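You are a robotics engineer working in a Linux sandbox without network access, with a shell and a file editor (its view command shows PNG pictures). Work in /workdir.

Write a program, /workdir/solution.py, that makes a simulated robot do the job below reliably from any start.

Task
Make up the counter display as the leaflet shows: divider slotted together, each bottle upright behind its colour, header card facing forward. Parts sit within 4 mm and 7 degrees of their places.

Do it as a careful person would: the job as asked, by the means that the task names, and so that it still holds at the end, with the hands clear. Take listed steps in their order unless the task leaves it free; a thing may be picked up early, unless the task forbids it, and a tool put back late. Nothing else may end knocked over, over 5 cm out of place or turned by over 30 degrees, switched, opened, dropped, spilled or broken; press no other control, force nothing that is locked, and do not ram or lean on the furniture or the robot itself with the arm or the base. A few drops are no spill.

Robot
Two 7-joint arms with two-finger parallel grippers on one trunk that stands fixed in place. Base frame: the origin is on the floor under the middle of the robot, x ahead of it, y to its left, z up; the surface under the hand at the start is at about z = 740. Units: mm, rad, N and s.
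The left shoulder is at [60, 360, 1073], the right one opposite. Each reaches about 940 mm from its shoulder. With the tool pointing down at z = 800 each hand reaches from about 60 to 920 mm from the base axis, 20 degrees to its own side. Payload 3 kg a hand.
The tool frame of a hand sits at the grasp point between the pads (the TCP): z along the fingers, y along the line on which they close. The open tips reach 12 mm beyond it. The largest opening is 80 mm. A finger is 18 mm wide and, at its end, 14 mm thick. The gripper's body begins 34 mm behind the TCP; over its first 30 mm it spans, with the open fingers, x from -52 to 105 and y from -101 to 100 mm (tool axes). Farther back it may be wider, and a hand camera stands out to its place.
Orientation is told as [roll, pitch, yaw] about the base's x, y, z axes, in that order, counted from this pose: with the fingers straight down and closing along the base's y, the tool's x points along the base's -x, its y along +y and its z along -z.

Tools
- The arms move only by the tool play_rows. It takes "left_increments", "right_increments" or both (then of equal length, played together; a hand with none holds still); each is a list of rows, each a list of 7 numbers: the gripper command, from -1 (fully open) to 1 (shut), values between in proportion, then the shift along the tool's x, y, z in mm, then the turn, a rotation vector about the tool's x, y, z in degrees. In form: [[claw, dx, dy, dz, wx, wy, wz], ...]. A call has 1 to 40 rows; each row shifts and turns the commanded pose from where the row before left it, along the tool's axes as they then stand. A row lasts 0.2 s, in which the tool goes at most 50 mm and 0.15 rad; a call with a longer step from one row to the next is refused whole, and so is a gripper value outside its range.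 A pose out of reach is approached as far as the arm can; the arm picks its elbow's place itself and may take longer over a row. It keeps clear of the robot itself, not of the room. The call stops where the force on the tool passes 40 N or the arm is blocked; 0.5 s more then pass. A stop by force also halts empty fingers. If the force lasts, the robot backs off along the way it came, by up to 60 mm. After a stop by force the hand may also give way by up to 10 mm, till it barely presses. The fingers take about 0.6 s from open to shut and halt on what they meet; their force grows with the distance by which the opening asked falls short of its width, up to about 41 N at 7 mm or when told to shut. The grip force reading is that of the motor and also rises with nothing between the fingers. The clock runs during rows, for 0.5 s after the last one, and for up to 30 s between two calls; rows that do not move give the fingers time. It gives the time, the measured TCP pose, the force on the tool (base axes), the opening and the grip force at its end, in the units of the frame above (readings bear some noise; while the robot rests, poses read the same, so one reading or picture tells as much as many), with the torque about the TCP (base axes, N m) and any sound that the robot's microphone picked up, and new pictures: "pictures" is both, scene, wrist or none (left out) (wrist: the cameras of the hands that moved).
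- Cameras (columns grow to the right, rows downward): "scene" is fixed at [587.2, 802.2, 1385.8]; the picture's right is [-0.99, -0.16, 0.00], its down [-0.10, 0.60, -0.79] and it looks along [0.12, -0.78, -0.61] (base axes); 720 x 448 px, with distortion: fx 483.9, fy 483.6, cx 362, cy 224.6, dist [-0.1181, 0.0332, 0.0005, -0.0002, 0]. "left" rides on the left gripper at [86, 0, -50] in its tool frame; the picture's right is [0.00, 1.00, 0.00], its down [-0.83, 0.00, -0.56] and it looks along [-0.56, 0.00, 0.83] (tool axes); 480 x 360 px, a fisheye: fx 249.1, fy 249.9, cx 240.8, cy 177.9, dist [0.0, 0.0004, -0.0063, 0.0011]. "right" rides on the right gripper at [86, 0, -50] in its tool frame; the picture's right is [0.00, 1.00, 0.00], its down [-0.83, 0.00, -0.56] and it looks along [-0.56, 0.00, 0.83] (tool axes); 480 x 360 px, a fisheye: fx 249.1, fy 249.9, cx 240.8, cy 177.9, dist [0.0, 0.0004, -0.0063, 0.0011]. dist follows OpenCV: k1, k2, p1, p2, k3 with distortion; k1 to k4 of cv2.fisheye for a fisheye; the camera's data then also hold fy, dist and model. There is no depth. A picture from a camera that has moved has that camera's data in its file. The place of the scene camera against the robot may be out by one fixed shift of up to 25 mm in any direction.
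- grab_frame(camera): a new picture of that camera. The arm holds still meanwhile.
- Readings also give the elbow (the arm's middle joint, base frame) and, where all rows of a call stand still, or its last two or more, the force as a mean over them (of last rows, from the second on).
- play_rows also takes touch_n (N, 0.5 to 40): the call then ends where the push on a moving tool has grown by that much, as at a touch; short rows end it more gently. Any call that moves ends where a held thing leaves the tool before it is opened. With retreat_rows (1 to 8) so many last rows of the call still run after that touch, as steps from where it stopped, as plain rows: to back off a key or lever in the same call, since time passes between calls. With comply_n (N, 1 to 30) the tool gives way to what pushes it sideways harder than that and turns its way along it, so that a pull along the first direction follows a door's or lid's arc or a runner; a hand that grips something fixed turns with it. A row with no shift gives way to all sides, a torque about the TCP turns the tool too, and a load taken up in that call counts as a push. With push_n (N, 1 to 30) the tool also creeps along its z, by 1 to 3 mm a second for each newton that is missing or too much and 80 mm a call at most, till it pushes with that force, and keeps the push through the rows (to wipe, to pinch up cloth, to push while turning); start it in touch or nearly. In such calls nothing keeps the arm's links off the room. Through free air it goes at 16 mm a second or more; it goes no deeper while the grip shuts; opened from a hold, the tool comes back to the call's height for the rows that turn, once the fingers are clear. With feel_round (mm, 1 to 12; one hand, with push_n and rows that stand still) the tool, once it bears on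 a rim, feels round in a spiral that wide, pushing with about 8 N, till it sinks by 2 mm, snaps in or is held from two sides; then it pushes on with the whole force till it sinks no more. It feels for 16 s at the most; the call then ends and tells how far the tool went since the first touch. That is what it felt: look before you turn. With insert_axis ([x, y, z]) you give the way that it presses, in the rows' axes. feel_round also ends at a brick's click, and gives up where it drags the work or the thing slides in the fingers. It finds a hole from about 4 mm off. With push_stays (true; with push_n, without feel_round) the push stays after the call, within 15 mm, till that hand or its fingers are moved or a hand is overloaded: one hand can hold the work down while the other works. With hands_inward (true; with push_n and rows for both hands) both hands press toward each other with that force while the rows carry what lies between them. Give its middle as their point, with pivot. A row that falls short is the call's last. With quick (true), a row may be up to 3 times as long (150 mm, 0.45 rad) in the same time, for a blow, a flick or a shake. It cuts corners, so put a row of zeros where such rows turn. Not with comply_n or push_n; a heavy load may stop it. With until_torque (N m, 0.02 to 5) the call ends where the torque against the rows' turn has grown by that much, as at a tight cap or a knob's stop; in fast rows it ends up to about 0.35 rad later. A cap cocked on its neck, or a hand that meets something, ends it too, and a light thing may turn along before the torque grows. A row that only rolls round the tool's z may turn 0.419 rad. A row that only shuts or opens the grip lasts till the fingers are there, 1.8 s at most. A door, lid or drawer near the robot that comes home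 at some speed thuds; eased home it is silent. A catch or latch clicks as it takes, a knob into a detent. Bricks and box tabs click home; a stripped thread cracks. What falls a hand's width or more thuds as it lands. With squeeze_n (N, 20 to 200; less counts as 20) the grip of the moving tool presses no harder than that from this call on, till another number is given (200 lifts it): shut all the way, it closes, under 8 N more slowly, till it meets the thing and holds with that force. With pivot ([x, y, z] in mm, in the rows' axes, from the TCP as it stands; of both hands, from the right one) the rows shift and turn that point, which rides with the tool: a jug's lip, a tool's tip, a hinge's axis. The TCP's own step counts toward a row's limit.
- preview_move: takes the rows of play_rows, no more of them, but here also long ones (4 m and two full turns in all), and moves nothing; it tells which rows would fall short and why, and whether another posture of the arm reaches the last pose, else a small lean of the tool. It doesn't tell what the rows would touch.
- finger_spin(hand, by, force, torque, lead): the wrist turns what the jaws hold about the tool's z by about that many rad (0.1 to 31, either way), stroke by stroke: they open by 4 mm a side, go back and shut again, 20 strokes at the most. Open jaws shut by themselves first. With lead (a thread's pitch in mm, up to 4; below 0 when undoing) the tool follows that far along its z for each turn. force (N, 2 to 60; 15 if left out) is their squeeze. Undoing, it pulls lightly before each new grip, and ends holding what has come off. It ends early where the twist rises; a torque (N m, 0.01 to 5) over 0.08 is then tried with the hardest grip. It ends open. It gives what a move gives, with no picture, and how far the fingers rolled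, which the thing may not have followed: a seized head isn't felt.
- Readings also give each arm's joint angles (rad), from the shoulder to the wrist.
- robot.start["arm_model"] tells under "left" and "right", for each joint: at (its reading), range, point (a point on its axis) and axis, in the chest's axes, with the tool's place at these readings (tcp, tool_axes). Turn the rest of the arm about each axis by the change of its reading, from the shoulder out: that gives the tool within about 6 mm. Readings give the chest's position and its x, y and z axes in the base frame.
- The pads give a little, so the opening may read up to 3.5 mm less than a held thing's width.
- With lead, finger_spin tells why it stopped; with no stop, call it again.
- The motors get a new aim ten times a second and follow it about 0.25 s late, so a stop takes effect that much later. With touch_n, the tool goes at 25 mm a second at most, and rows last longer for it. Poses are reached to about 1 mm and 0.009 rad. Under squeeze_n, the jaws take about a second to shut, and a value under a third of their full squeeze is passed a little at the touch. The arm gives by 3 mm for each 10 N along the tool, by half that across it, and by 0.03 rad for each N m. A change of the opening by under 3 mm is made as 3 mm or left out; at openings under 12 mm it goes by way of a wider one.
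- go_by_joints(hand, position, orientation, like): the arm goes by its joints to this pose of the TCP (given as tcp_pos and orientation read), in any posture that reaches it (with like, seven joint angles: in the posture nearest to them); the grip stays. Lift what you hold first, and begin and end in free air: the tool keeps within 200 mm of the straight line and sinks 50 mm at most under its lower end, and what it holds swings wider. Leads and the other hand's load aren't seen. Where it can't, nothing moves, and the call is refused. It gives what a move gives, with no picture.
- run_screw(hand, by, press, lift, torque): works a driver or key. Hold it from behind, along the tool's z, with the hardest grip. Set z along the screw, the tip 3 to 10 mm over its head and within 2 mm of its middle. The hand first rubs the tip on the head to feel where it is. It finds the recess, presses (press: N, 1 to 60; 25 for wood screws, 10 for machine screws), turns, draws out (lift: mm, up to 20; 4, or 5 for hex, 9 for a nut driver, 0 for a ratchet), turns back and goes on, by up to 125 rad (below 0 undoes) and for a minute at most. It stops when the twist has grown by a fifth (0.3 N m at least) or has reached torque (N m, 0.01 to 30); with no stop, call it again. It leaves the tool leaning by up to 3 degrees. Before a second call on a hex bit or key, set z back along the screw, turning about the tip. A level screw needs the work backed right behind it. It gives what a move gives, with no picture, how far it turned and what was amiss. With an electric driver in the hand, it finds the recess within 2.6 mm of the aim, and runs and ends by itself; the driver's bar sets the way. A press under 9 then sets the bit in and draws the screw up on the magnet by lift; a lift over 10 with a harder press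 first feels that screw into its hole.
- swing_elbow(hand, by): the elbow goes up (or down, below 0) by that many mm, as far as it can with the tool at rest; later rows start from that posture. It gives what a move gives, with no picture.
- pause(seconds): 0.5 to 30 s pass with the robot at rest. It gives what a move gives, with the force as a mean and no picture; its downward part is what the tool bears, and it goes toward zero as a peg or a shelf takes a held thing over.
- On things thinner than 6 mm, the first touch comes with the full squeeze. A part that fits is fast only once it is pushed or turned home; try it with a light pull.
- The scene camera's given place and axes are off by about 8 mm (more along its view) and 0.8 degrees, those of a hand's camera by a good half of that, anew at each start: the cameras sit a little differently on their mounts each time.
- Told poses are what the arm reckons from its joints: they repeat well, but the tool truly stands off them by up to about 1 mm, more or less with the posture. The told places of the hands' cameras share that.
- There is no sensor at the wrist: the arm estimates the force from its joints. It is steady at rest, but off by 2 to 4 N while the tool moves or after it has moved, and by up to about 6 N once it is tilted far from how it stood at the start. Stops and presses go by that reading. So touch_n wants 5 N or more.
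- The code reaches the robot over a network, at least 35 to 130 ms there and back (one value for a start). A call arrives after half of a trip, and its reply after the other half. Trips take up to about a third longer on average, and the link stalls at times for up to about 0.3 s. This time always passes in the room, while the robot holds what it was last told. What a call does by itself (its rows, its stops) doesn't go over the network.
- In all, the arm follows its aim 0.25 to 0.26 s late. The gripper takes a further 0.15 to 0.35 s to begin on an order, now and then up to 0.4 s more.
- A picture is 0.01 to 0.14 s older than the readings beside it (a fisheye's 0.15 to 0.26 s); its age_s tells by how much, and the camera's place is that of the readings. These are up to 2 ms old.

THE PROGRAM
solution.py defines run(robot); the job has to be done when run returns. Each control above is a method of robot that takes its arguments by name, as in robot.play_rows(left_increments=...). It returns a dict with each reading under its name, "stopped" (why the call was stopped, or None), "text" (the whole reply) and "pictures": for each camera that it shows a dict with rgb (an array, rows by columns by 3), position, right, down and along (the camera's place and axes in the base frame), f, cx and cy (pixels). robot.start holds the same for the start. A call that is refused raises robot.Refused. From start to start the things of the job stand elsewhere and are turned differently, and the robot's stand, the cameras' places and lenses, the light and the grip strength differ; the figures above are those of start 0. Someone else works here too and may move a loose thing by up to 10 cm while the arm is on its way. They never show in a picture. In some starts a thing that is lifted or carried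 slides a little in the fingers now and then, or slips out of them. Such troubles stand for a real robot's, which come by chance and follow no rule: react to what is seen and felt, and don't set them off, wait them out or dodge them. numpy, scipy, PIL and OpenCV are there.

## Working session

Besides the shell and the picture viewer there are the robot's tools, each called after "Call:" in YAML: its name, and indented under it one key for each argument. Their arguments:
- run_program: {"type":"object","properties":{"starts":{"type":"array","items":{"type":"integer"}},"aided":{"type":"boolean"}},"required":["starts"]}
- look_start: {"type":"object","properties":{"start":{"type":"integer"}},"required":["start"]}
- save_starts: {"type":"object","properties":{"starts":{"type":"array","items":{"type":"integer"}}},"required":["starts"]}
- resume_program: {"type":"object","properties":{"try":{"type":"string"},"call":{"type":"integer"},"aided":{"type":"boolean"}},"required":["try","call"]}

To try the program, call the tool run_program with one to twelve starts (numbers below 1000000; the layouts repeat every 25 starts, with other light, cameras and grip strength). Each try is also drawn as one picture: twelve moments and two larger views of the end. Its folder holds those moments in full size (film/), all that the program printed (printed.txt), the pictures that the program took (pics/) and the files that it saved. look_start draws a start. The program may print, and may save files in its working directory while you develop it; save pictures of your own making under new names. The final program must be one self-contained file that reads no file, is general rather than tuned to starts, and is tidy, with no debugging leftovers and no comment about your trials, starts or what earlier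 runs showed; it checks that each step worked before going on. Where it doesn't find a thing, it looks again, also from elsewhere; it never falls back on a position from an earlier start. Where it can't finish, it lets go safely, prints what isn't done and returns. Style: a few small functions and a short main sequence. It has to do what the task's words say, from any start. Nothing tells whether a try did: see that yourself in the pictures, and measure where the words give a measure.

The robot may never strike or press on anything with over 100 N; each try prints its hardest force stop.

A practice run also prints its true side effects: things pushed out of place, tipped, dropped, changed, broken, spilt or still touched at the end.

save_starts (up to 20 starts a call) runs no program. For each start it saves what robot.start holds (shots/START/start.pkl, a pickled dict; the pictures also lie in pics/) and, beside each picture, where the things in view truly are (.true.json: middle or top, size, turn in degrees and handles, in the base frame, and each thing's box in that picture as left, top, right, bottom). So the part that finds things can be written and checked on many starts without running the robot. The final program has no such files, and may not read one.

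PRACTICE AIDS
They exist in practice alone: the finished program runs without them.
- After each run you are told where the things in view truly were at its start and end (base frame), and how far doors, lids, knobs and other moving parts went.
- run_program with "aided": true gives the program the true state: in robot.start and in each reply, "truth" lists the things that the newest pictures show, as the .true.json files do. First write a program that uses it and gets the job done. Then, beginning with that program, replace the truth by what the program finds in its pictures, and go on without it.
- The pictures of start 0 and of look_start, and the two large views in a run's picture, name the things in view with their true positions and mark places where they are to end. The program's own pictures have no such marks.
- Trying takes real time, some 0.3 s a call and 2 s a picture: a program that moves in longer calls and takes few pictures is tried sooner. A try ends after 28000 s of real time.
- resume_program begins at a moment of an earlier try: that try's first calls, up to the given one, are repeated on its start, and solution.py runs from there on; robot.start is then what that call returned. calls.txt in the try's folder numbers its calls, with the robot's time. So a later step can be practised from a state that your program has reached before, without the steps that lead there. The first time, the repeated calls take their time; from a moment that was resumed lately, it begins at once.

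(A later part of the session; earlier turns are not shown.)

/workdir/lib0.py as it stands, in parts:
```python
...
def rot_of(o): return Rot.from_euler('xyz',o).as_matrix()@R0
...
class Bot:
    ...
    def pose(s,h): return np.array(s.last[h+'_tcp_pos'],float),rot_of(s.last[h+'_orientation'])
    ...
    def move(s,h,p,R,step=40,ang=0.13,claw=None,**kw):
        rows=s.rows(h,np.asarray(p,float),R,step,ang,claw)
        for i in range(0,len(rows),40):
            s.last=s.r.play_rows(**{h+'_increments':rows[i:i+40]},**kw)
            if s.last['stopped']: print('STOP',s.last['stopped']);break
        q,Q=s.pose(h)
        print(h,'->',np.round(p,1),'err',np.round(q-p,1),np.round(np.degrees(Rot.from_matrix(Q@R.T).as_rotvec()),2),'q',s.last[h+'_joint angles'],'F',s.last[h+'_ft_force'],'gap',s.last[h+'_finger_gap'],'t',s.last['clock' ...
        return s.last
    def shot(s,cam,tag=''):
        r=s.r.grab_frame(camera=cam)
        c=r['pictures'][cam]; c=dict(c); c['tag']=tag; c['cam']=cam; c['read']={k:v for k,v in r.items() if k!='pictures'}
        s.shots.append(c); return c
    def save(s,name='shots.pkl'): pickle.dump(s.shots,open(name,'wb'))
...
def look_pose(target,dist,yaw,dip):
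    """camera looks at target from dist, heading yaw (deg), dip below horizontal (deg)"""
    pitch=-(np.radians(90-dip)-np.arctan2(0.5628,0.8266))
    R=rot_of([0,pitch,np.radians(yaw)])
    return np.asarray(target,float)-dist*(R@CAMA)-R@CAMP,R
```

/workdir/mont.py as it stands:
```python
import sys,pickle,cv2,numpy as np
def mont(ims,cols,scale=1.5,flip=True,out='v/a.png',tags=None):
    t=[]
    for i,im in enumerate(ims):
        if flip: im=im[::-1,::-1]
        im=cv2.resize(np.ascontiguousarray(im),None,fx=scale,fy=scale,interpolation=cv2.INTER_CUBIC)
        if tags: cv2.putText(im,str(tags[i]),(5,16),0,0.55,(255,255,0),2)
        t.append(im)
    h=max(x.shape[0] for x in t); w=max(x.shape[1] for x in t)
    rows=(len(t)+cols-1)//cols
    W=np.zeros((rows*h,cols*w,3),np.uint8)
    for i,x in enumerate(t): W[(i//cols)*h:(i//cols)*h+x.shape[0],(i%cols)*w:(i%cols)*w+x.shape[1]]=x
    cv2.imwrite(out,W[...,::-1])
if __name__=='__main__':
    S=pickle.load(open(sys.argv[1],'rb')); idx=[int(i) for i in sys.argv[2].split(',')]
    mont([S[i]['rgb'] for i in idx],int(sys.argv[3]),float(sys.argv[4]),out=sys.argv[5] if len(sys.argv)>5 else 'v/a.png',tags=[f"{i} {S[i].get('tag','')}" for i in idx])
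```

View /workdir/v/a.png

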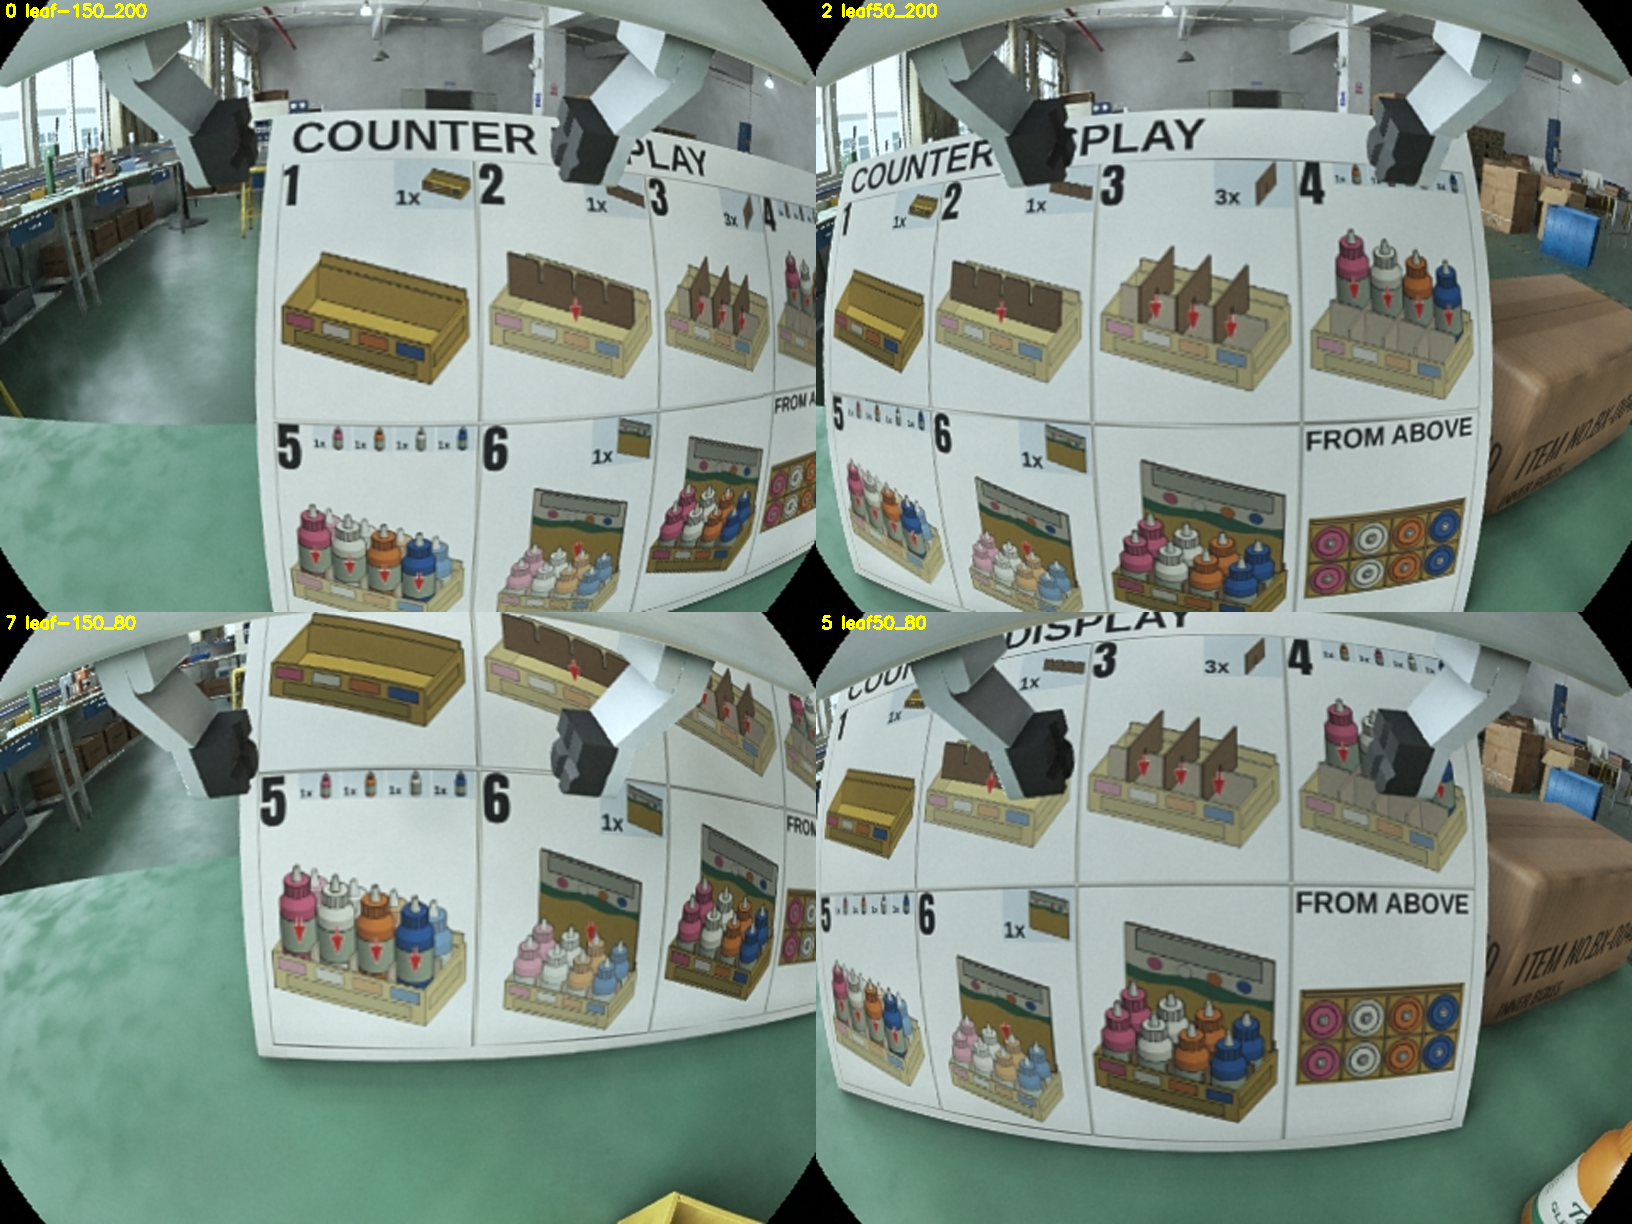

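View /workdir/v/b.png

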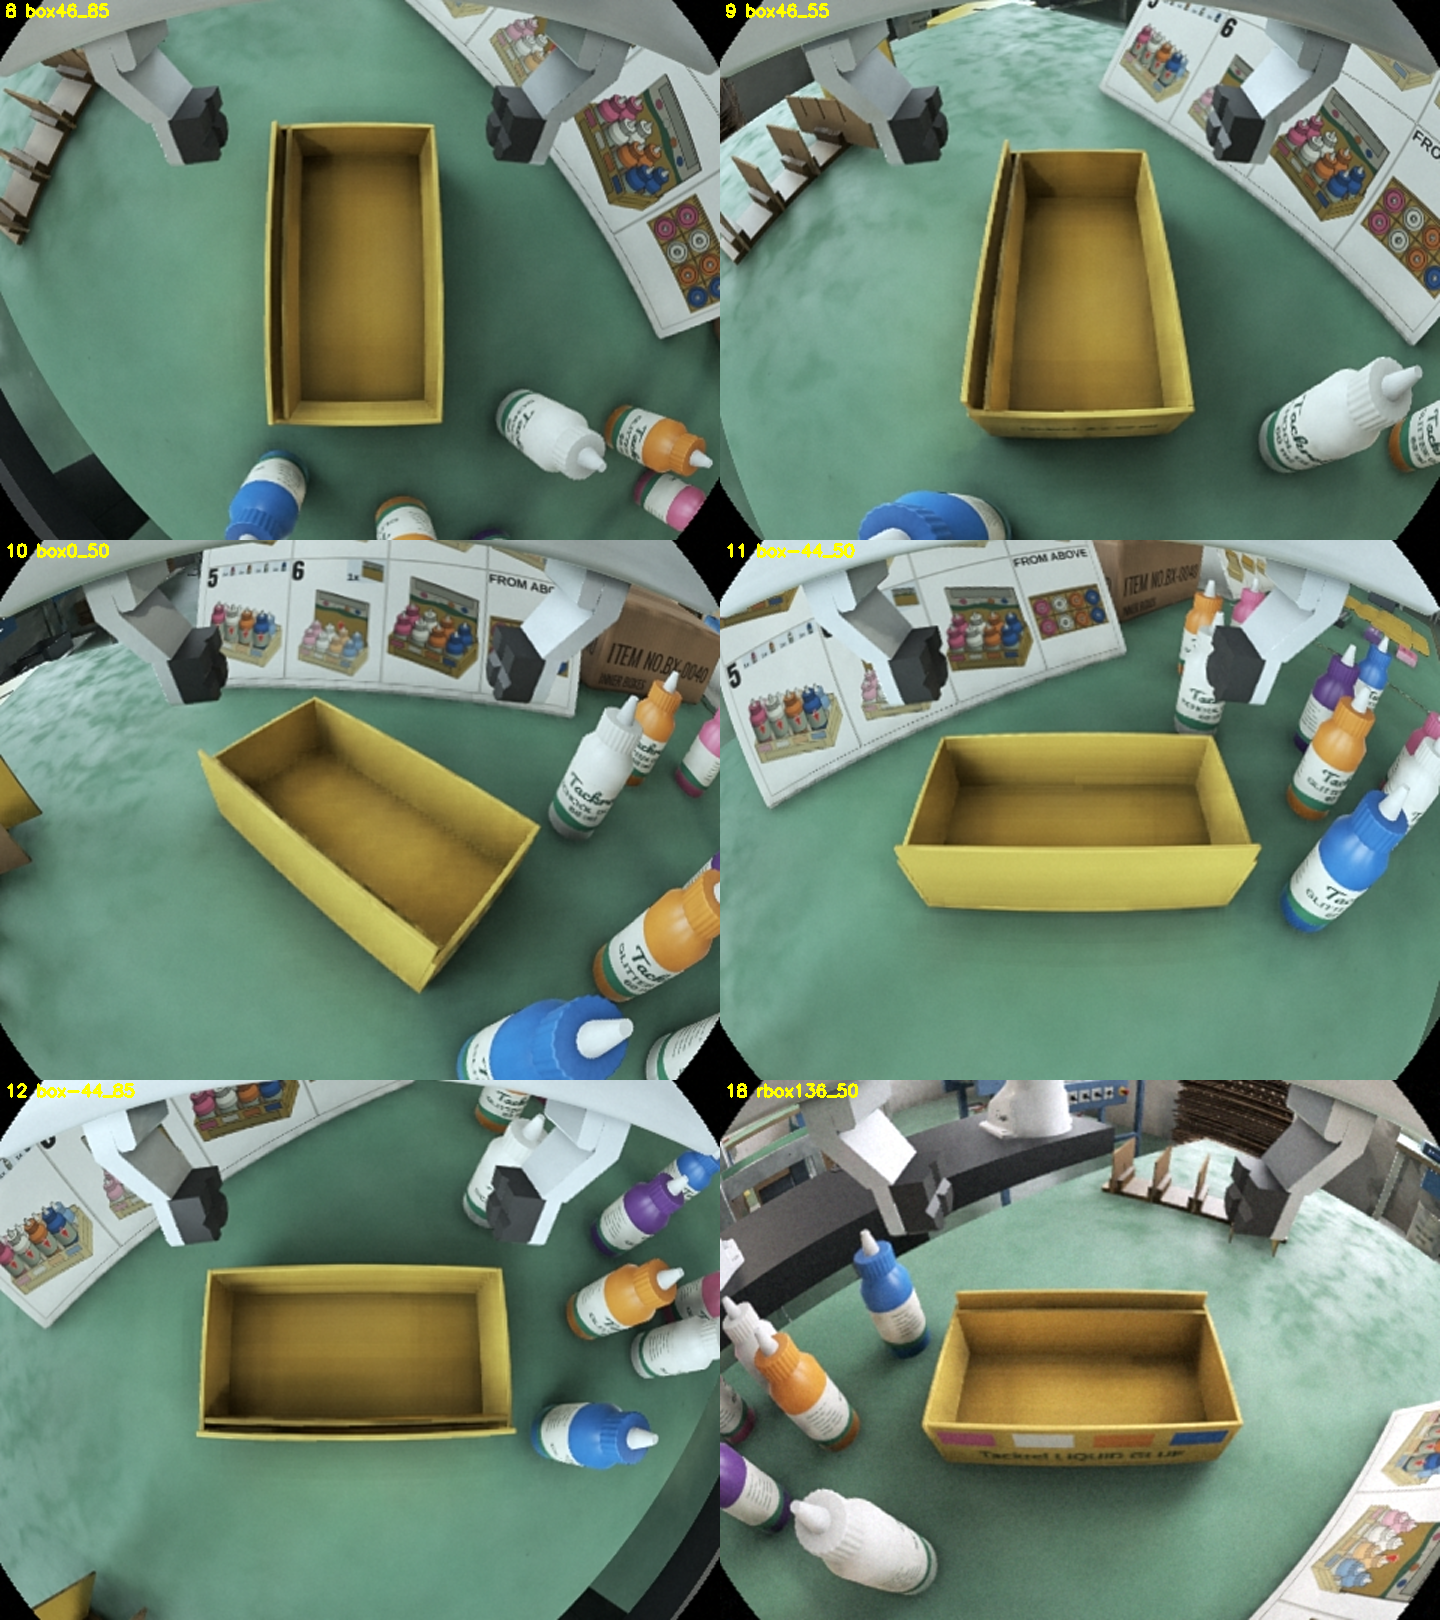

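View /workdir/v/c.png

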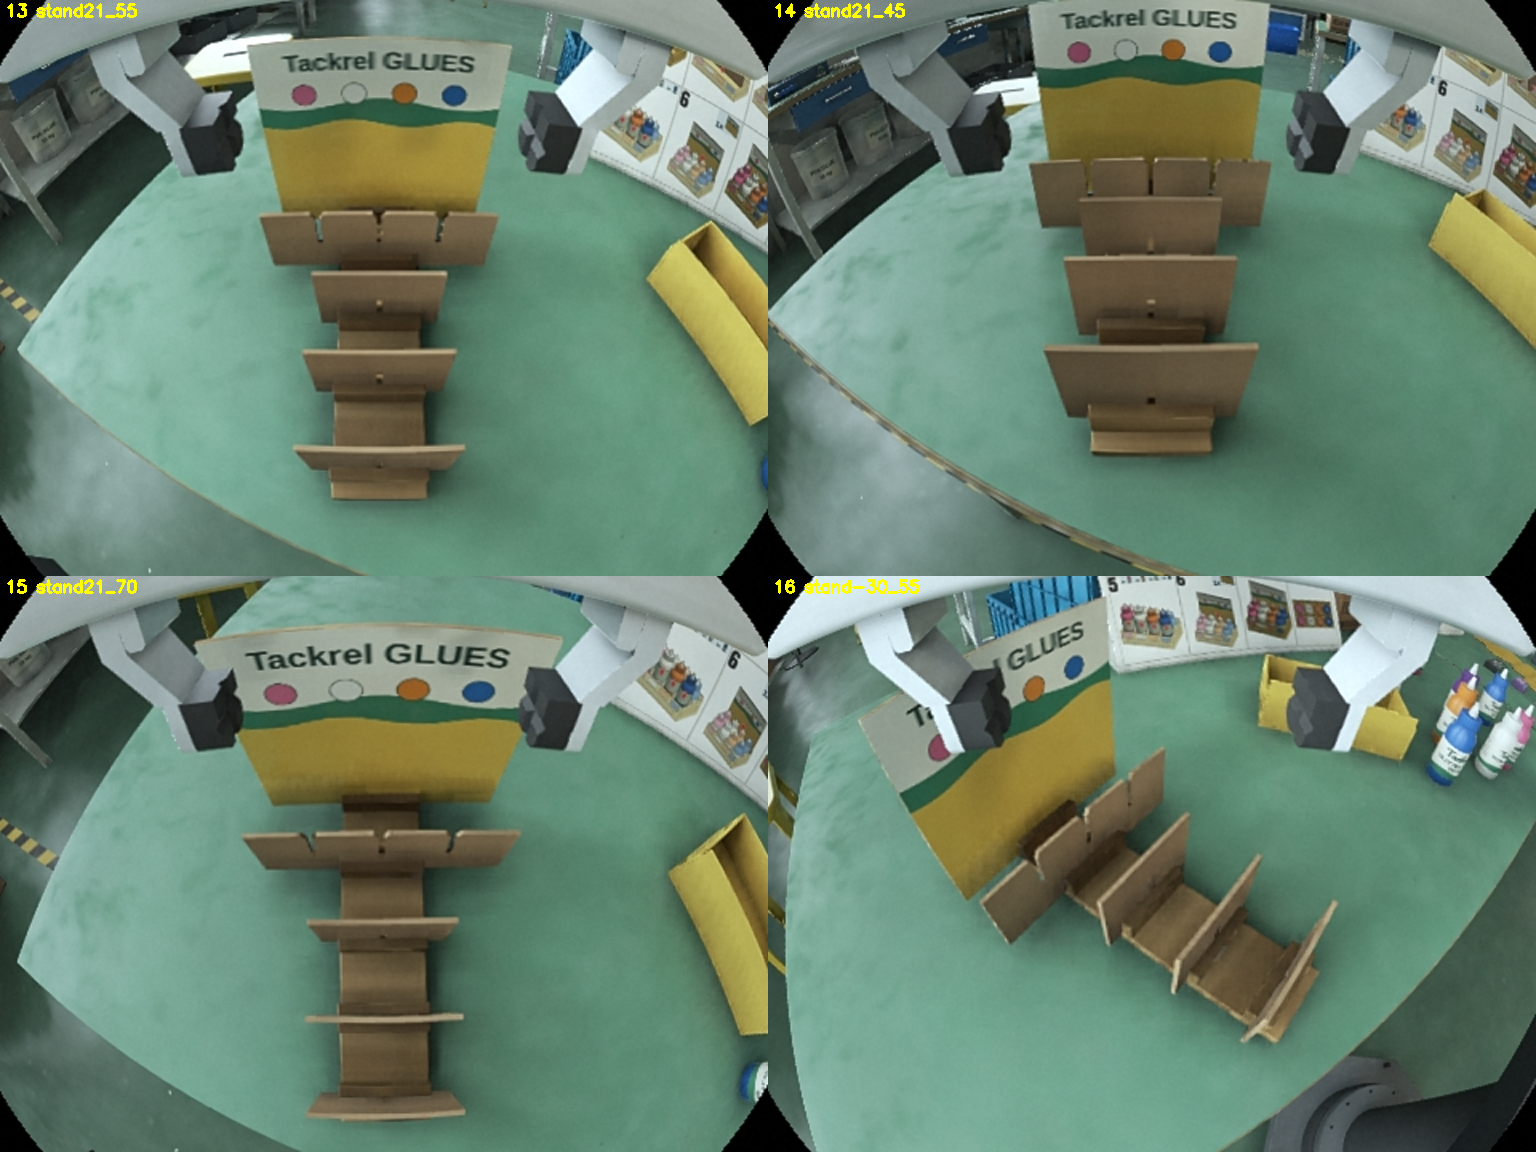

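```bash
cd /workdir && cat > ex2.py <<'E'
def run(robot):
    b=Bot(robot)
    print(robot.start['truth'] if 0 else str(robot.start['truth'])[:600])
    b.move('left',[600,100,1000],rot_of([0,0,0.5]))
    def show(r,tag): print(tag,r['left_tcp_pos'],r['left_orientation'],r['left_ft_force'],r['left_finger_gap'],r['left_grasp_force'],r['clock'])
    for i in range(3):
        r=robot.play_rows(left_increments=[[-1,0,0,0,0,0,0]]); show(r,'zero')
    for i in range(6):
        r=robot.play_rows(left_increments=[[-1,0,0,0.3,0,0,0]]); show(r,'dz.3')
    for i in range(6):
        r=robot.play_rows(left_increments=[[-1,0,0.3,0,0,0,0]]); show(r,'dy.3')
    for i in range(4):
        r=robot.play_rows(left_increments=[[-1,0,0,0,0.2,0,0]]); show(r,'rx.2')
    for i in range(3):
        r=robot.pause(seconds=0.5); show(r,'pause')
    b.last=r
    for i in range(5): b.move('left',[600,100,950],rot_of([0,0,0.5]))
    for i in range(6): b.move('left',[600,100,945-5*i],rot_of([0,0,0.5]))
    for c in [-0.5,0,0.5,0.7,0.8,0.9,1]:
        r=robot.play_rows(left_increments=[[c,0,0,0,0,0,0]]); show(r,f'claw{c}')
    b.last=r; b.claw['left']=1
    b.move('left',[600,100,1050],rot_of([0,0,0]))
    b.shot('left','closed')
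    # look at the right hand
    b.move('left',[550,300,1100],rot_of([0,0,0]),claw=-1)
    tgt=np.array([550,-50,1050.])
    p,R=look_pose(tgt+[0,0,30],290,-90,10)
    b.move('left',p,R)
    for yaw,c in [(0,-1),(0,0.25),(90,-1),(90,0.25),(90,0.9),(45,0.25),(-90,0.25)]:
        b.move('right',tgt,rot_of([0,0,np.radians(yaw)]),claw=c)
        b.last=robot.pause(seconds=1)
        b.shot('left',f'grip{yaw}_{c}')
        b.shot('right',f'own{yaw}_{c}')
    b.save()
E
cat lib0.py ex2.py > solution.py
```

```text
(no output)
```

Call:
run_program:
  starts: [22]
  aided: true

```text
start 22: the program ran to its end; ended at 73 s after 73 calls; force stops 0; side effects: none; picture: runs/005_start22/film.png
truly, at the start (base frame, mm): counter box middle [690.0, 91.0, 771.0], turned 95.0 degrees; long divider strip middle [635.0, 319.0, 777.0], turned -89.0 degrees; short divider strip middle [470.0, 316.0, 777.0], turned -89.0 degrees; short divider strip middle [525.0, 317.0, 777.0], turned -89.0 degrees; short divider strip middle [580.0, 318.0, 777.0], turned -89.0 degrees; header card middle [689.0, 320.0, 833.0], turned -89.0 degrees; blue display bottle middle [497.0, -98.0, 797.0], turned -142.0 degrees; white display bottle middle [481.0, -187.0, 797.0], turned -88.0 degrees; pink display bottle middle [555.0, -316.0, 797.0], turned -59.0 degrees; orange display bottle middle [569.0, -88.0, 797.0], turned -115.0 degrees; blue display bottle middle [553.0, -241.0, 797.0], turned -100.0 degrees; white display bottle middle [637.0, -209.0, 797.0], turned -67.0 degrees; orange display bottle middle [782.0, -274.0, 797.0], turned -37.0 degrees; pink display bottle middle [727.0, -406.0, 797.0], turned -75.0 degrees; strip stand middle [580.0, 318.0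, 752.0], turned -89.0 degrees; purple display bottle middle [625.0, -282.0, 797.0], turned -67.0 degrees
truly, at the end (base frame, mm): counter box middle [690.0, 91.0, 771.0], turned 95.0 degrees; long divider strip middle [635.0, 319.0, 777.0], turned -89.0 degrees; short divider strip middle [470.0, 316.0, 777.0], turned -89.0 degrees; short divider strip middle [525.0, 317.0, 777.0], turned -89.0 degrees; short divider strip middle [580.0, 318.0, 777.0], turned -89.0 degrees; header card middle [689.0, 320.0, 833.0], turned -89.0 degrees; blue display bottle middle [497.0, -98.0, 797.0], turned -142.0 degrees; white display bottle middle [481.0, -187.0, 797.0], turned -88.0 degrees; pink display bottle middle [555.0, -316.0, 797.0], turned -59.0 degrees; orange display bottle middle [569.0, -88.0, 797.0], turned -115.0 degrees; blue display bottle middle [553.0, -241.0, 797.0], turned -100.0 degrees; white display bottle middle [637.0, -209.0, 797.0], turned -67.0 degrees; orange display bottle middle [782.0, -274.0, 797.0], turned -37.0 degrees; pink display bottle middle [727.0, -406.0, 797.0], turned -75.0 degrees; purple display bottle middle [625.0, -282.0, 797.0], turned -67.0 degrees; strip stand middle [580.0, 318.0, 752.0], turned -89.0 degrees
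0.07, 0.801, 0.993] F [-2.1, 0.9, 1.3] gap 79.9 t 27.0
left -> [600 100 925] err [-0.1  0.7 -1.2] [ 0.16 -0.05  0.23] q [0.305, 0.337, 0.148, 2.023, -0.072, 0.787, 1.002] F [-0.9, 0.6, 1.8] gap 79.9 t 27.8
left -> [600 100 920] err [-0.7 -0.7  1. ] [0.1  0.06 0.23] q [0.307, 0.342, 0.148, 2.023, -0.073, 0.78, 1.005] F [-0.9, 1.1, 1.5] gap 79.9 t 28.6
claw-0.5 [599.5, 99.8, 921.1] [-0.003, 0.005, 0.498] [-0.8, 1.1, 1.2] 60.1 0.0 29.7
claw0 [599.6, 99.8, 921.0] [-0.003, 0.005, 0.498] [-0.8, 1.1, 1.2] 39.9 0.1 30.9
claw0.5 [599.6, 99.8, 921.0] [-0.003, 0.005, 0.498] [-0.8, 1.0, 1.2] 20.1 0.1 32.1
claw0.7 [599.6, 99.8, 921.1] [-0.003, 0.005, 0.498] [-0.8, 1.1, 1.2] 11.9 0.2 33.1
claw0.8 [599.6, 99.7, 921.1] [-0.003, 0.005, 0.498] [-0.8, 1.1, 1.1] 7.9 0.1 34.4
claw0.9 [599.6, 99.8, 921.0] [-0.003, 0.005, 0.498] [-0.7, 1.1, 1.2] 4.0 0.1 35.8
claw1 [599.6, 99.7, 921.0] [-0.003, 0.005, 0.498] [-0.8, 1.1, 1.3] 0.0 28.4 37.1
left -> [ 600  100 1050] err [ 0.6 -0.1  0.1] [-0.06  0.   -0.11] q [0.241, 0.176, 0.22, 1.902, -0.042, 1.066, 0.476] F [-0.5, 0.3, -0.2] gap 0.0 t 38.5
left -> [ 550  300 1100] err [-1.8 -0.5  0.3] [ 0.12 -0.23  0.29] q [0.07, -0.19, 0.051, 2.21, 0.009, 1.119, 0.12] F [-1.5, -0.9, 0.3] gap 79.9 t 40.3
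left -> [ 550.   139.8 1157.1] err [ 0.2  0.2 -0.2] [ 0.03  0.08 -0.09] q [0.436, -0.173, -0.218, 2.171, 0.85, 1.108, -1.738] F [-1.4, -0.8, 1.2] gap 79.9 t 43.9
right -> [ 550.  -50. 1050.] err [-0.1 -0.3 -0.2] [-0.17  0.11 -0.11] q [0.332, 0.119, 0.241, 1.977, -0.035, 1.051, 0.59] F [0.2, -1.6, -0.2] gap 79.9 t 45.5
right -> [ 550.  -50. 1050.] err [-0.3  0.2 -0.1] [0.   0.11 0.  ] q [0.332, 0.119, 0.241, 1.979, -0.031, 1.049, 0.586] F [-0.2, -0.7, -0.4] gap 30.4 t 48.5
right -> [ 550.  -50. 1050.] err [-0.1  0.2  0.3] [ 0.29 -0.29 -0.1 ] q [0.255, 0.117, 0.319, 1.984, -0.042, 1.04, -0.976] F [1.1, 0.2, -0.5] gap 79.9 t 53.4
right -> [ 550.  -50. 1050.] err [ 0.3 -0.5 -0.1] [-0.4  0.  -0.1] q [0.257, 0.124, 0.319, 1.976, -0.051, 1.054, -0.97] F [0.5, -0.2, -1.1] gap 30.4 t 56.6
right -> [ 550.  -50. 1050.] err [ 0.1  0.2 -0.3] [ 0.    0.17 -0.1 ] q [0.255, 0.122, 0.319, 1.976, -0.042, 1.052, -0.976] F [0.6, 0.2, -0.4] gap 4.6 t 59.6
right -> [ 550.  -50. 1050.] err [ 0.1  0.1 -0.6] [ 0.   -0.16  0.32] q [0.293, 0.119, 0.281, 1.981, -0.038, 1.044, -0.199] F [1.1, -0.3, -0.1] gap 30.4 t 63.4
right -> [ 550.  -50. 1050.] err [ 0.1  0.  -0.2] [-0.23 -0.23 -0.41] q [1.854, 0.752, -1.553, 1.929, 0.784, 1.299, 1.623] F [0.8, 0.6, -0.9] gap 30.4 t 71.5
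```

```bash
cd /workdir && head -32 runs/005_start22/printed.txt | cut -c1-400; python3 mont.py runs/005_start22/shots.pkl 1,3,5,7,9,13 2 1.6 v/a.png
```

```text
[{'name': 'counter box', 'centre': [690.0, 91.0, 771.0], 'size': [185.0, 101.0, 62.0], 'yaw': 95.0, 'tilt': 0, 'foot_top_z': [740.0, 802.0]}, {'name': 'long divider strip', 'centre': [635.0, 319.0, 777.0], 'size': [177.0, 3.0, 58.0], 'yaw': -89.0, 'tilt': 0, 'foot_top_z': [748.0, 806.0]}, {'name': 'short divider strip', 'centre': [470.0, 316.0, 777.0], 'size': [86.0, 3.0, 58.0], 'yaw': -89.0, 'til
left -> [ 600  100 1000] err [-1.  -0.4  0.4] [0.25 0.14 0.06] q [0.297, 0.229, 0.162, 1.962, -0.047, 0.96, 0.983] F [-0.9, 0.5, -0.3] gap 79.9 t 1.6
zero [599.1, 99.9, 1000.3] [0.002, 0.002, 0.496] [-0.3, 0.5, -0.1] 79.9 0.0 2.4
zero [599.1, 99.9, 1000.3] [0.002, 0.002, 0.496] [-0.3, 0.4, -0.1] 79.9 0.1 3.1
zero [599.1, 99.9, 1000.3] [0.002, 0.002, 0.496] [-0.3, 0.4, -0.1] 79.9 0.1 3.9
dz.3 [599.1, 99.9, 1000.3] [0.002, 0.002, 0.496] [-0.3, 0.5, -0.1] 79.9 0.0 4.7
dz.3 [599.2, 100.1, 999.3] [0.002, 0.002, 0.496] [-0.5, 0.2, 0.0] 79.9 0.0 5.5
dz.3 [599.2, 100.0, 999.4] [0.002, 0.002, 0.496] [-0.5, 0.2, 0.0] 79.9 0.1 6.3
dz.3 [599.2, 100.0, 999.4] [0.002, 0.002, 0.496] [-0.4, 0.2, 0.0] 79.9 0.1 7.0
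dz.3 [599.2, 100.0, 999.4] [0.002, 0.002, 0.496] [-0.5, 0.2, 0.0] 79.9 0.1 7.8
dz.3 [599.0, 100.0, 998.2] [0.002, 0.002, 0.496] [-0.3, 0.2, 0.3] 79.9 0.0 8.6
dy.3 [599.0, 100.0, 998.3] [0.002, 0.002, 0.496] [-0.3, 0.2, 0.2] 79.9 0.1 9.4
dy.3 [599.0, 100.0, 998.3] [0.002, 0.002, 0.496] [-0.4, 0.2, 0.3] 79.9 0.1 10.1
dy.3 [598.8, 101.1, 998.3] [0.002, 0.002, 0.496] [-0.2, 0.1, 0.6] 79.9 0.1 10.9
dy.3 [598.9, 101.0, 998.4] [0.002, 0.002, 0.496] [-0.1, 0.2, 0.6] 79.9 0.0 11.7
dy.3 [598.8, 101.0, 998.4] [0.002, 0.002, 0.496] [-0.2, 0.1, 0.6] 79.9 0.1 12.5
dy.3 [598.8, 101.8, 998.2] [0.002, 0.002, 0.496] [-0.4, -0.2, 0.2] 79.9 0.1 13.3
rx.2 [598.8, 101.8, 998.3] [0.002, 0.002, 0.496] [-0.5, -0.3, 0.2] 79.9 0.0 14.1
rx.2 [598.9, 101.8, 998.5] [-0.007, 0.002, 0.496] [-0.9, 0.1, 0.5] 79.9 0.0 14.8
rx.2 [598.9, 101.8, 998.4] [-0.007, 0.002, 0.496] [-0.9, 0.1, 0.4] 79.9 0.0 15.6
rx.2 [598.9, 101.9, 998.5] [-0.016, 0.004, 0.496] [-1.4, 0.3, 0.0] 79.9 0.0 16.4
pause [598.9, 101.9, 998.3] [-0.016, 0.004, 0.496] [-1.4, 0.3, 0.0] 79.9 0.1 17.4
pause [598.9, 101.9, 998.4] [-0.016, 0.004, 0.496] [-1.4, 0.3, 0.0] 79.9 0.1 18.6
pause [598.9, 101.9, 998.3] [-0.016, 0.004, 0.496] [-1.5, 0.3, 0.0] 79.9 0.1 19.6
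left -> [600 100 950] err [ 0.1  0.5 -0.1] [ 0.14 -0.25  0.17] q [0.302, 0.295, 0.154, 2.011, -0.066, 0.838, 0.995] F [-2.1, 0.8, 2.0] gap 79.9 t 20.6
left -> [600 100 950] err [-0.2 -0.2  0.1] [ 0.24 -0.2   0.17] q [0.302, 0.295, 0.154, 2.009, -0.066, 0.84, 0.997] F [-1.7, 0.4, 0.7] gap 79.9 t 21.5
left -> [600 100 950] err [-0.2 -0.2  0. ] [-0.04  0.31  0.11] q [0.3, 0.298, 0.155, 2.004, -0.058, 0.848, 0.99] F [-1.2, 0.1, 0.7] gap 79.9 t 22.3
left -> [600 100 950] err [-0.2 -0.2  0.1] [-0.04  0.31 -0.4 ] q [0.298, 0.298, 0.157, 2.004, -0.058, 0.848, 0.981] F [-1.3, 0.0, 0.0] gap 79.9 t 23.1
left -> [600 100 950] err [0.6 0.2 0.2] [ 0.21 -0.15  0.17] q [0.302, 0.297, 0.154, 2.007, -0.065, 0.841, 0.995] F [-1.8, -0.5, 0.7] gap 79.9 t 23.9
left -> [600 100 945] err [ 0.  -0.2  0. ] [-0.34 -0.45  0.17] q [0.3, 0.302, 0.155, 2.018, -0.061, 0.819, 0.991] F [-1.4, -0.2, 1.7] gap 79.9 t 24.6
left -> [600 100 940] err [-0.3  0.5 -0.7] [-0.04  0.31  0.06] q [0.3, 0.314, 0.154, 2.012, -0.061, 0.824, 0.99] F [-2.3, 0.4, 0.4] gap 79.9 t 25.4
left -> [600 100 935] err [ 0.3 -0.3  0.5] [ 0.05 -0.1  -0.23] q [0.304, 0.319, 0.152, 2.016, -0.068, 0.81, 0.991] F [-2.1, 0.7, 1.2] gap 79.9 t 26.2
```

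View /workdir/v/a.png

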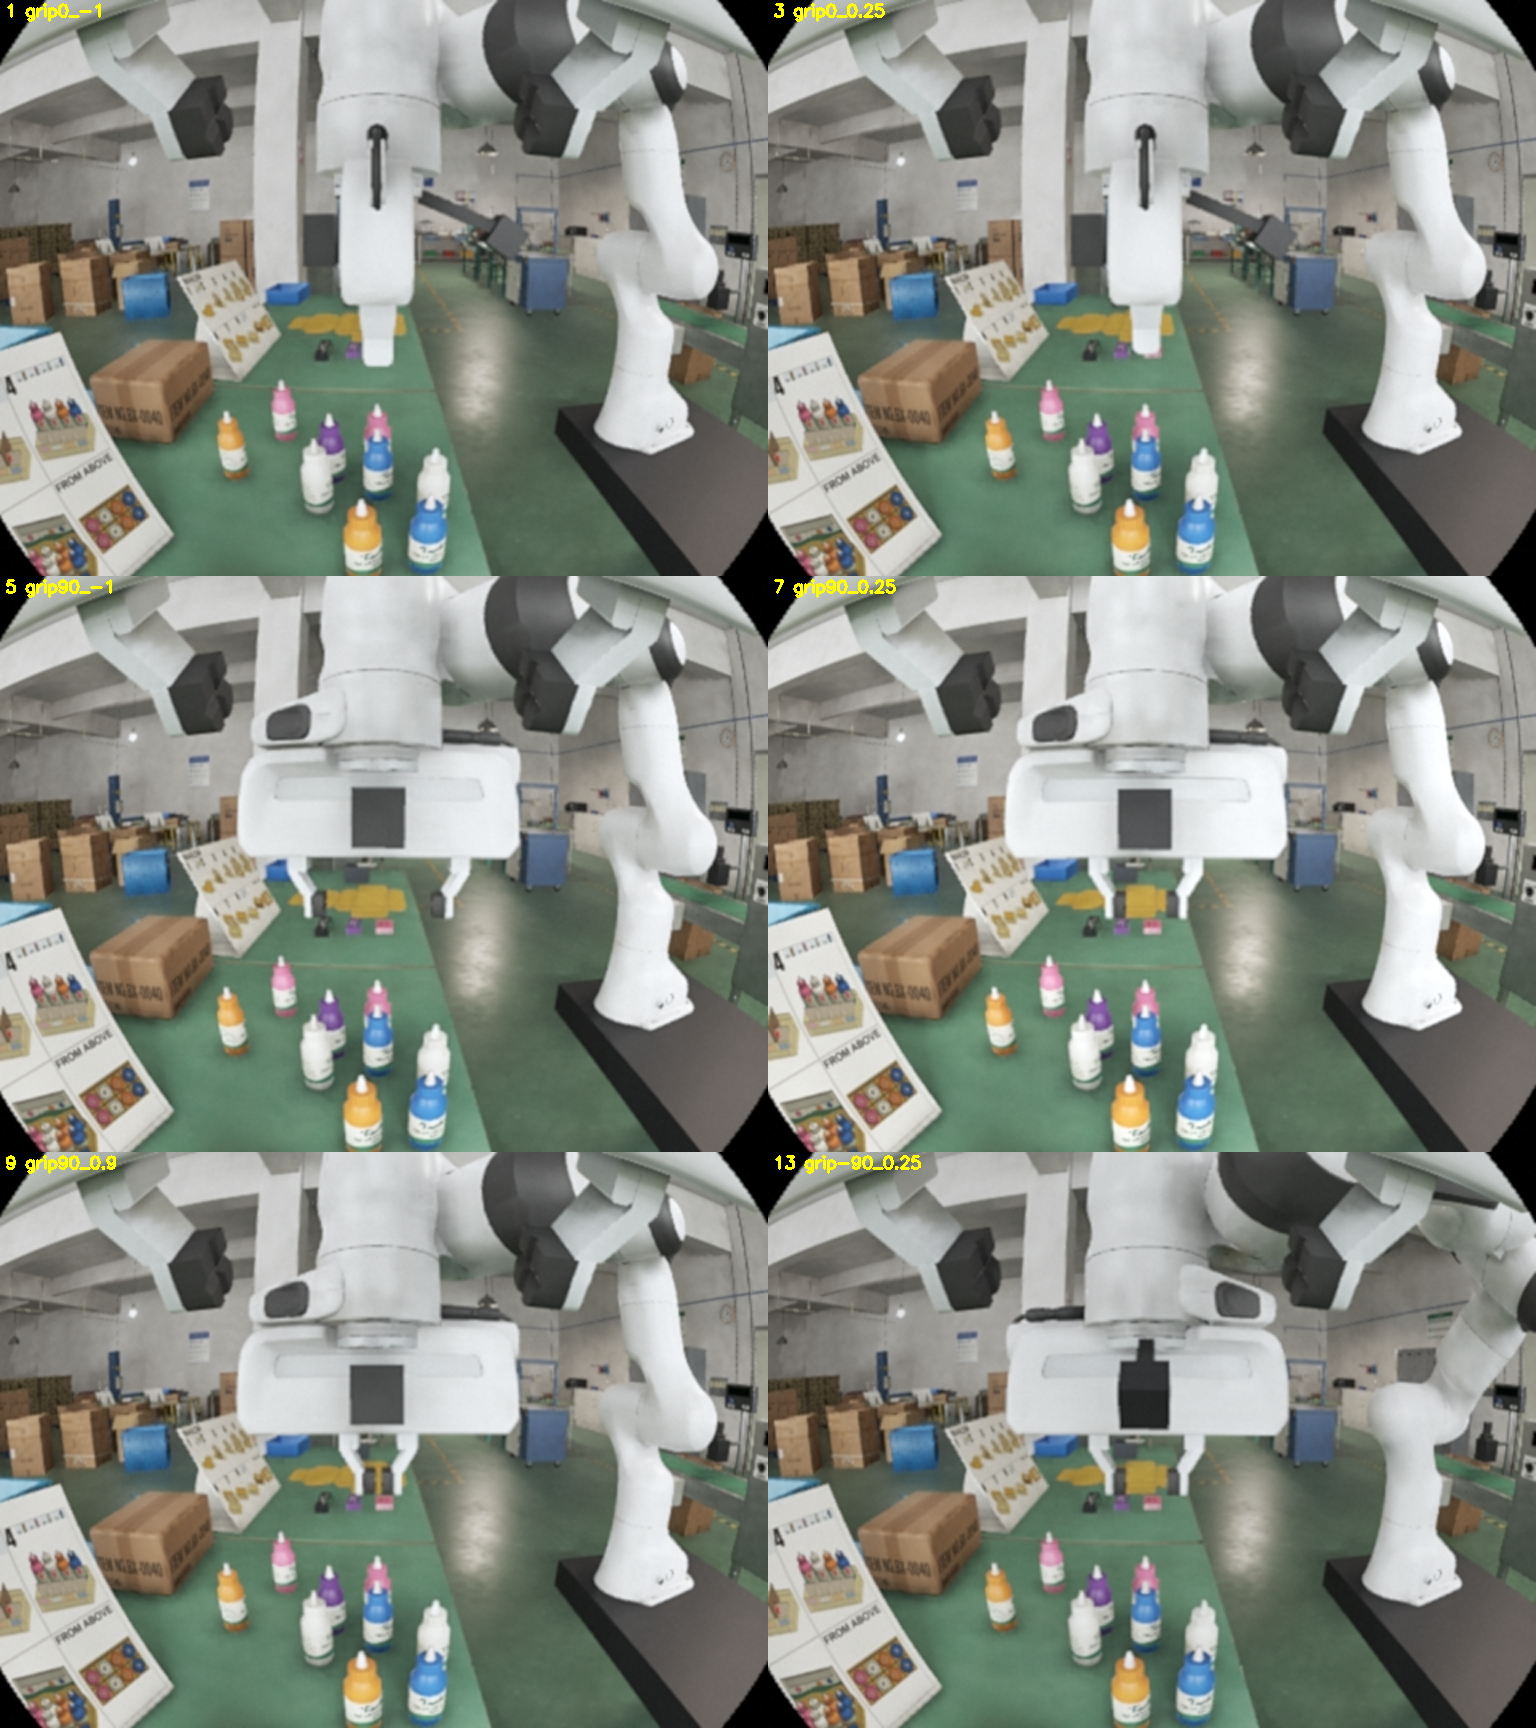

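```bash
cd /workdir && cat > ex3.py <<'E'
def run(robot):
    b=Bot(robot)
    log=[]
    p,R=b.pose('left')
    cur=[p,R]
    def go(p,R,tag,**kw):
        rows=b.rows('left',np.array(p,float),R,start=tuple(cur))
        r=robot.play_rows(left_increments=rows,**kw); b.last=r
        cur[0]=np.array(p,float);cur[1]=R
        q,Q=b.pose('left')
        log.append((tag,cur[0].copy(),R.copy(),q,Q,r['left_joint angles'],r['left_ft_force']))
    R1=rot_of([0,0,0.6])
    go([600,100,950],R1,'init')
    for i in range(1,21): go([600+0.2*i,100,950],R1,'x')
    for i in range(1,21): go([604,100+0.2*i,950],R1,'y')
    for i in range(1,11): go([604,104-0.2*i,950],R1,'y-')
    for i in range(1,16): go([604,102,950-0.2*i],R1,'z')
    for i in range(1,16): go([604,102,947],rot_of([0,0,0.6+0.002*i]),'yaw')
    for i in range(1,16): go([604,102,947],Rot.from_rotvec([0.002*i,0,0]).as_matrix()@rot_of([0,0,0.63]),'rx')
    for i in range(1,16): go([604,102,947],Rot.from_rotvec([0.03-0.002*i,0,0]).as_matrix()@rot_of([0,0,0.63]),'rx-')
    for i in range(1,11): go([604,102,947-7*i],rot_of([0,0,0.63]),'down')
    for i in range(6):
        go([604+30*np.cos(i),102+30*np.sin(i),930],rot_of([0,0,0.63+0.1*np.sin(3*i)]),'away')
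        go([604,102,900],rot_of([0,0,0.63]),'back')
    for i in range(1,6): go([604,102,900-5*i],rot_of([0,0,0.63]),'touch',touch_n=8)
    pickle.dump(log,open('log.pkl','wb'))
E
cat lib0.py ex3.py > solution.py
```

```text
(no output)
```

Call:
run_program:
  starts: [4]

```text
start 4: the program ran to its end; ended at 107 s after 138 calls; force stops 0; side effects: none; picture: runs/006_start4/film.png
truly, at the start (base frame, mm): counter box middle [605.0, -41.0, 771.0], turned 46.0 degrees; long divider strip middle [543.0, 309.0, 777.0], turned -69.0 degrees; short divider strip middle [389.0, 249.0, 777.0], turned -69.0 degrees; short divider strip middle [441.0, 269.0, 777.0], turned -69.0 degrees; short divider strip middle [492.0, 289.0, 777.0], turned -69.0 degrees; header card middle [593.0, 329.0, 833.0], turned -69.0 degrees; blue display bottle middle [461.0, -109.0, 797.0], turned -119.0 degrees; white display bottle middle [429.0, -226.0, 797.0], turned -87.0 degrees; pink display bottle middle [421.0, -295.0, 797.0], turned -119.0 degrees; orange display bottle middle [500.0, -200.0, 797.0], turned -114.0 degrees; blue display bottle middle [501.0, -402.0, 797.0], turned -100.0 degrees; white display bottle middle [620.0, -204.0, 797.0], turned -118.0 degrees; orange display bottle middle [679.0, -297.0, 797.0], turned -112.0 degrees; pink display bottle middle [666.0, -390.0, 797.0], turned 55.0 degrees; purple display bottle middle [525.0, -282.0, 797.0], turned -67.0 degrees; strip stand middle [492.0, 289.0, 752.0], turned -69.0 degrees
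truly, at the end (base frame, mm): counter box middle [605.0, -41.0, 771.0], turned 46.0 degrees; long divider strip middle [543.0, 309.0, 777.0], turned -69.0 degrees; short divider strip middle [389.0, 249.0, 777.0], turned -69.0 degrees; short divider strip middle [441.0, 269.0, 777.0], turned -69.0 degrees; short divider strip middle [492.0, 289.0, 777.0], turned -69.0 degrees; header card middle [593.0, 329.0, 833.0], turned -69.0 degrees; blue display bottle middle [461.0, -109.0, 797.0], turned -119.0 degrees; white display bottle middle [429.0, -226.0, 797.0], turned -87.0 degrees; pink display bottle middle [421.0, -295.0, 797.0], turned -119.0 degrees; orange display bottle middle [500.0, -200.0, 797.0], turned -114.0 degrees; blue display bottle middle [501.0, -402.0, 797.0], turned -100.0 degrees; white display bottle middle [620.0, -204.0, 797.0], turned -118.0 degrees; orange display bottle middle [679.0, -297.0, 797.0], turned -112.0 degrees; pink display bottle middle [666.0, -390.0, 797.0], turned 55.0 degrees; strip stand middle [492.0, 289.0, 752.0], turned -69.0 degrees; purple display bottle middle [525.0, -282.0, 797.0], turned -67.0 degrees
```

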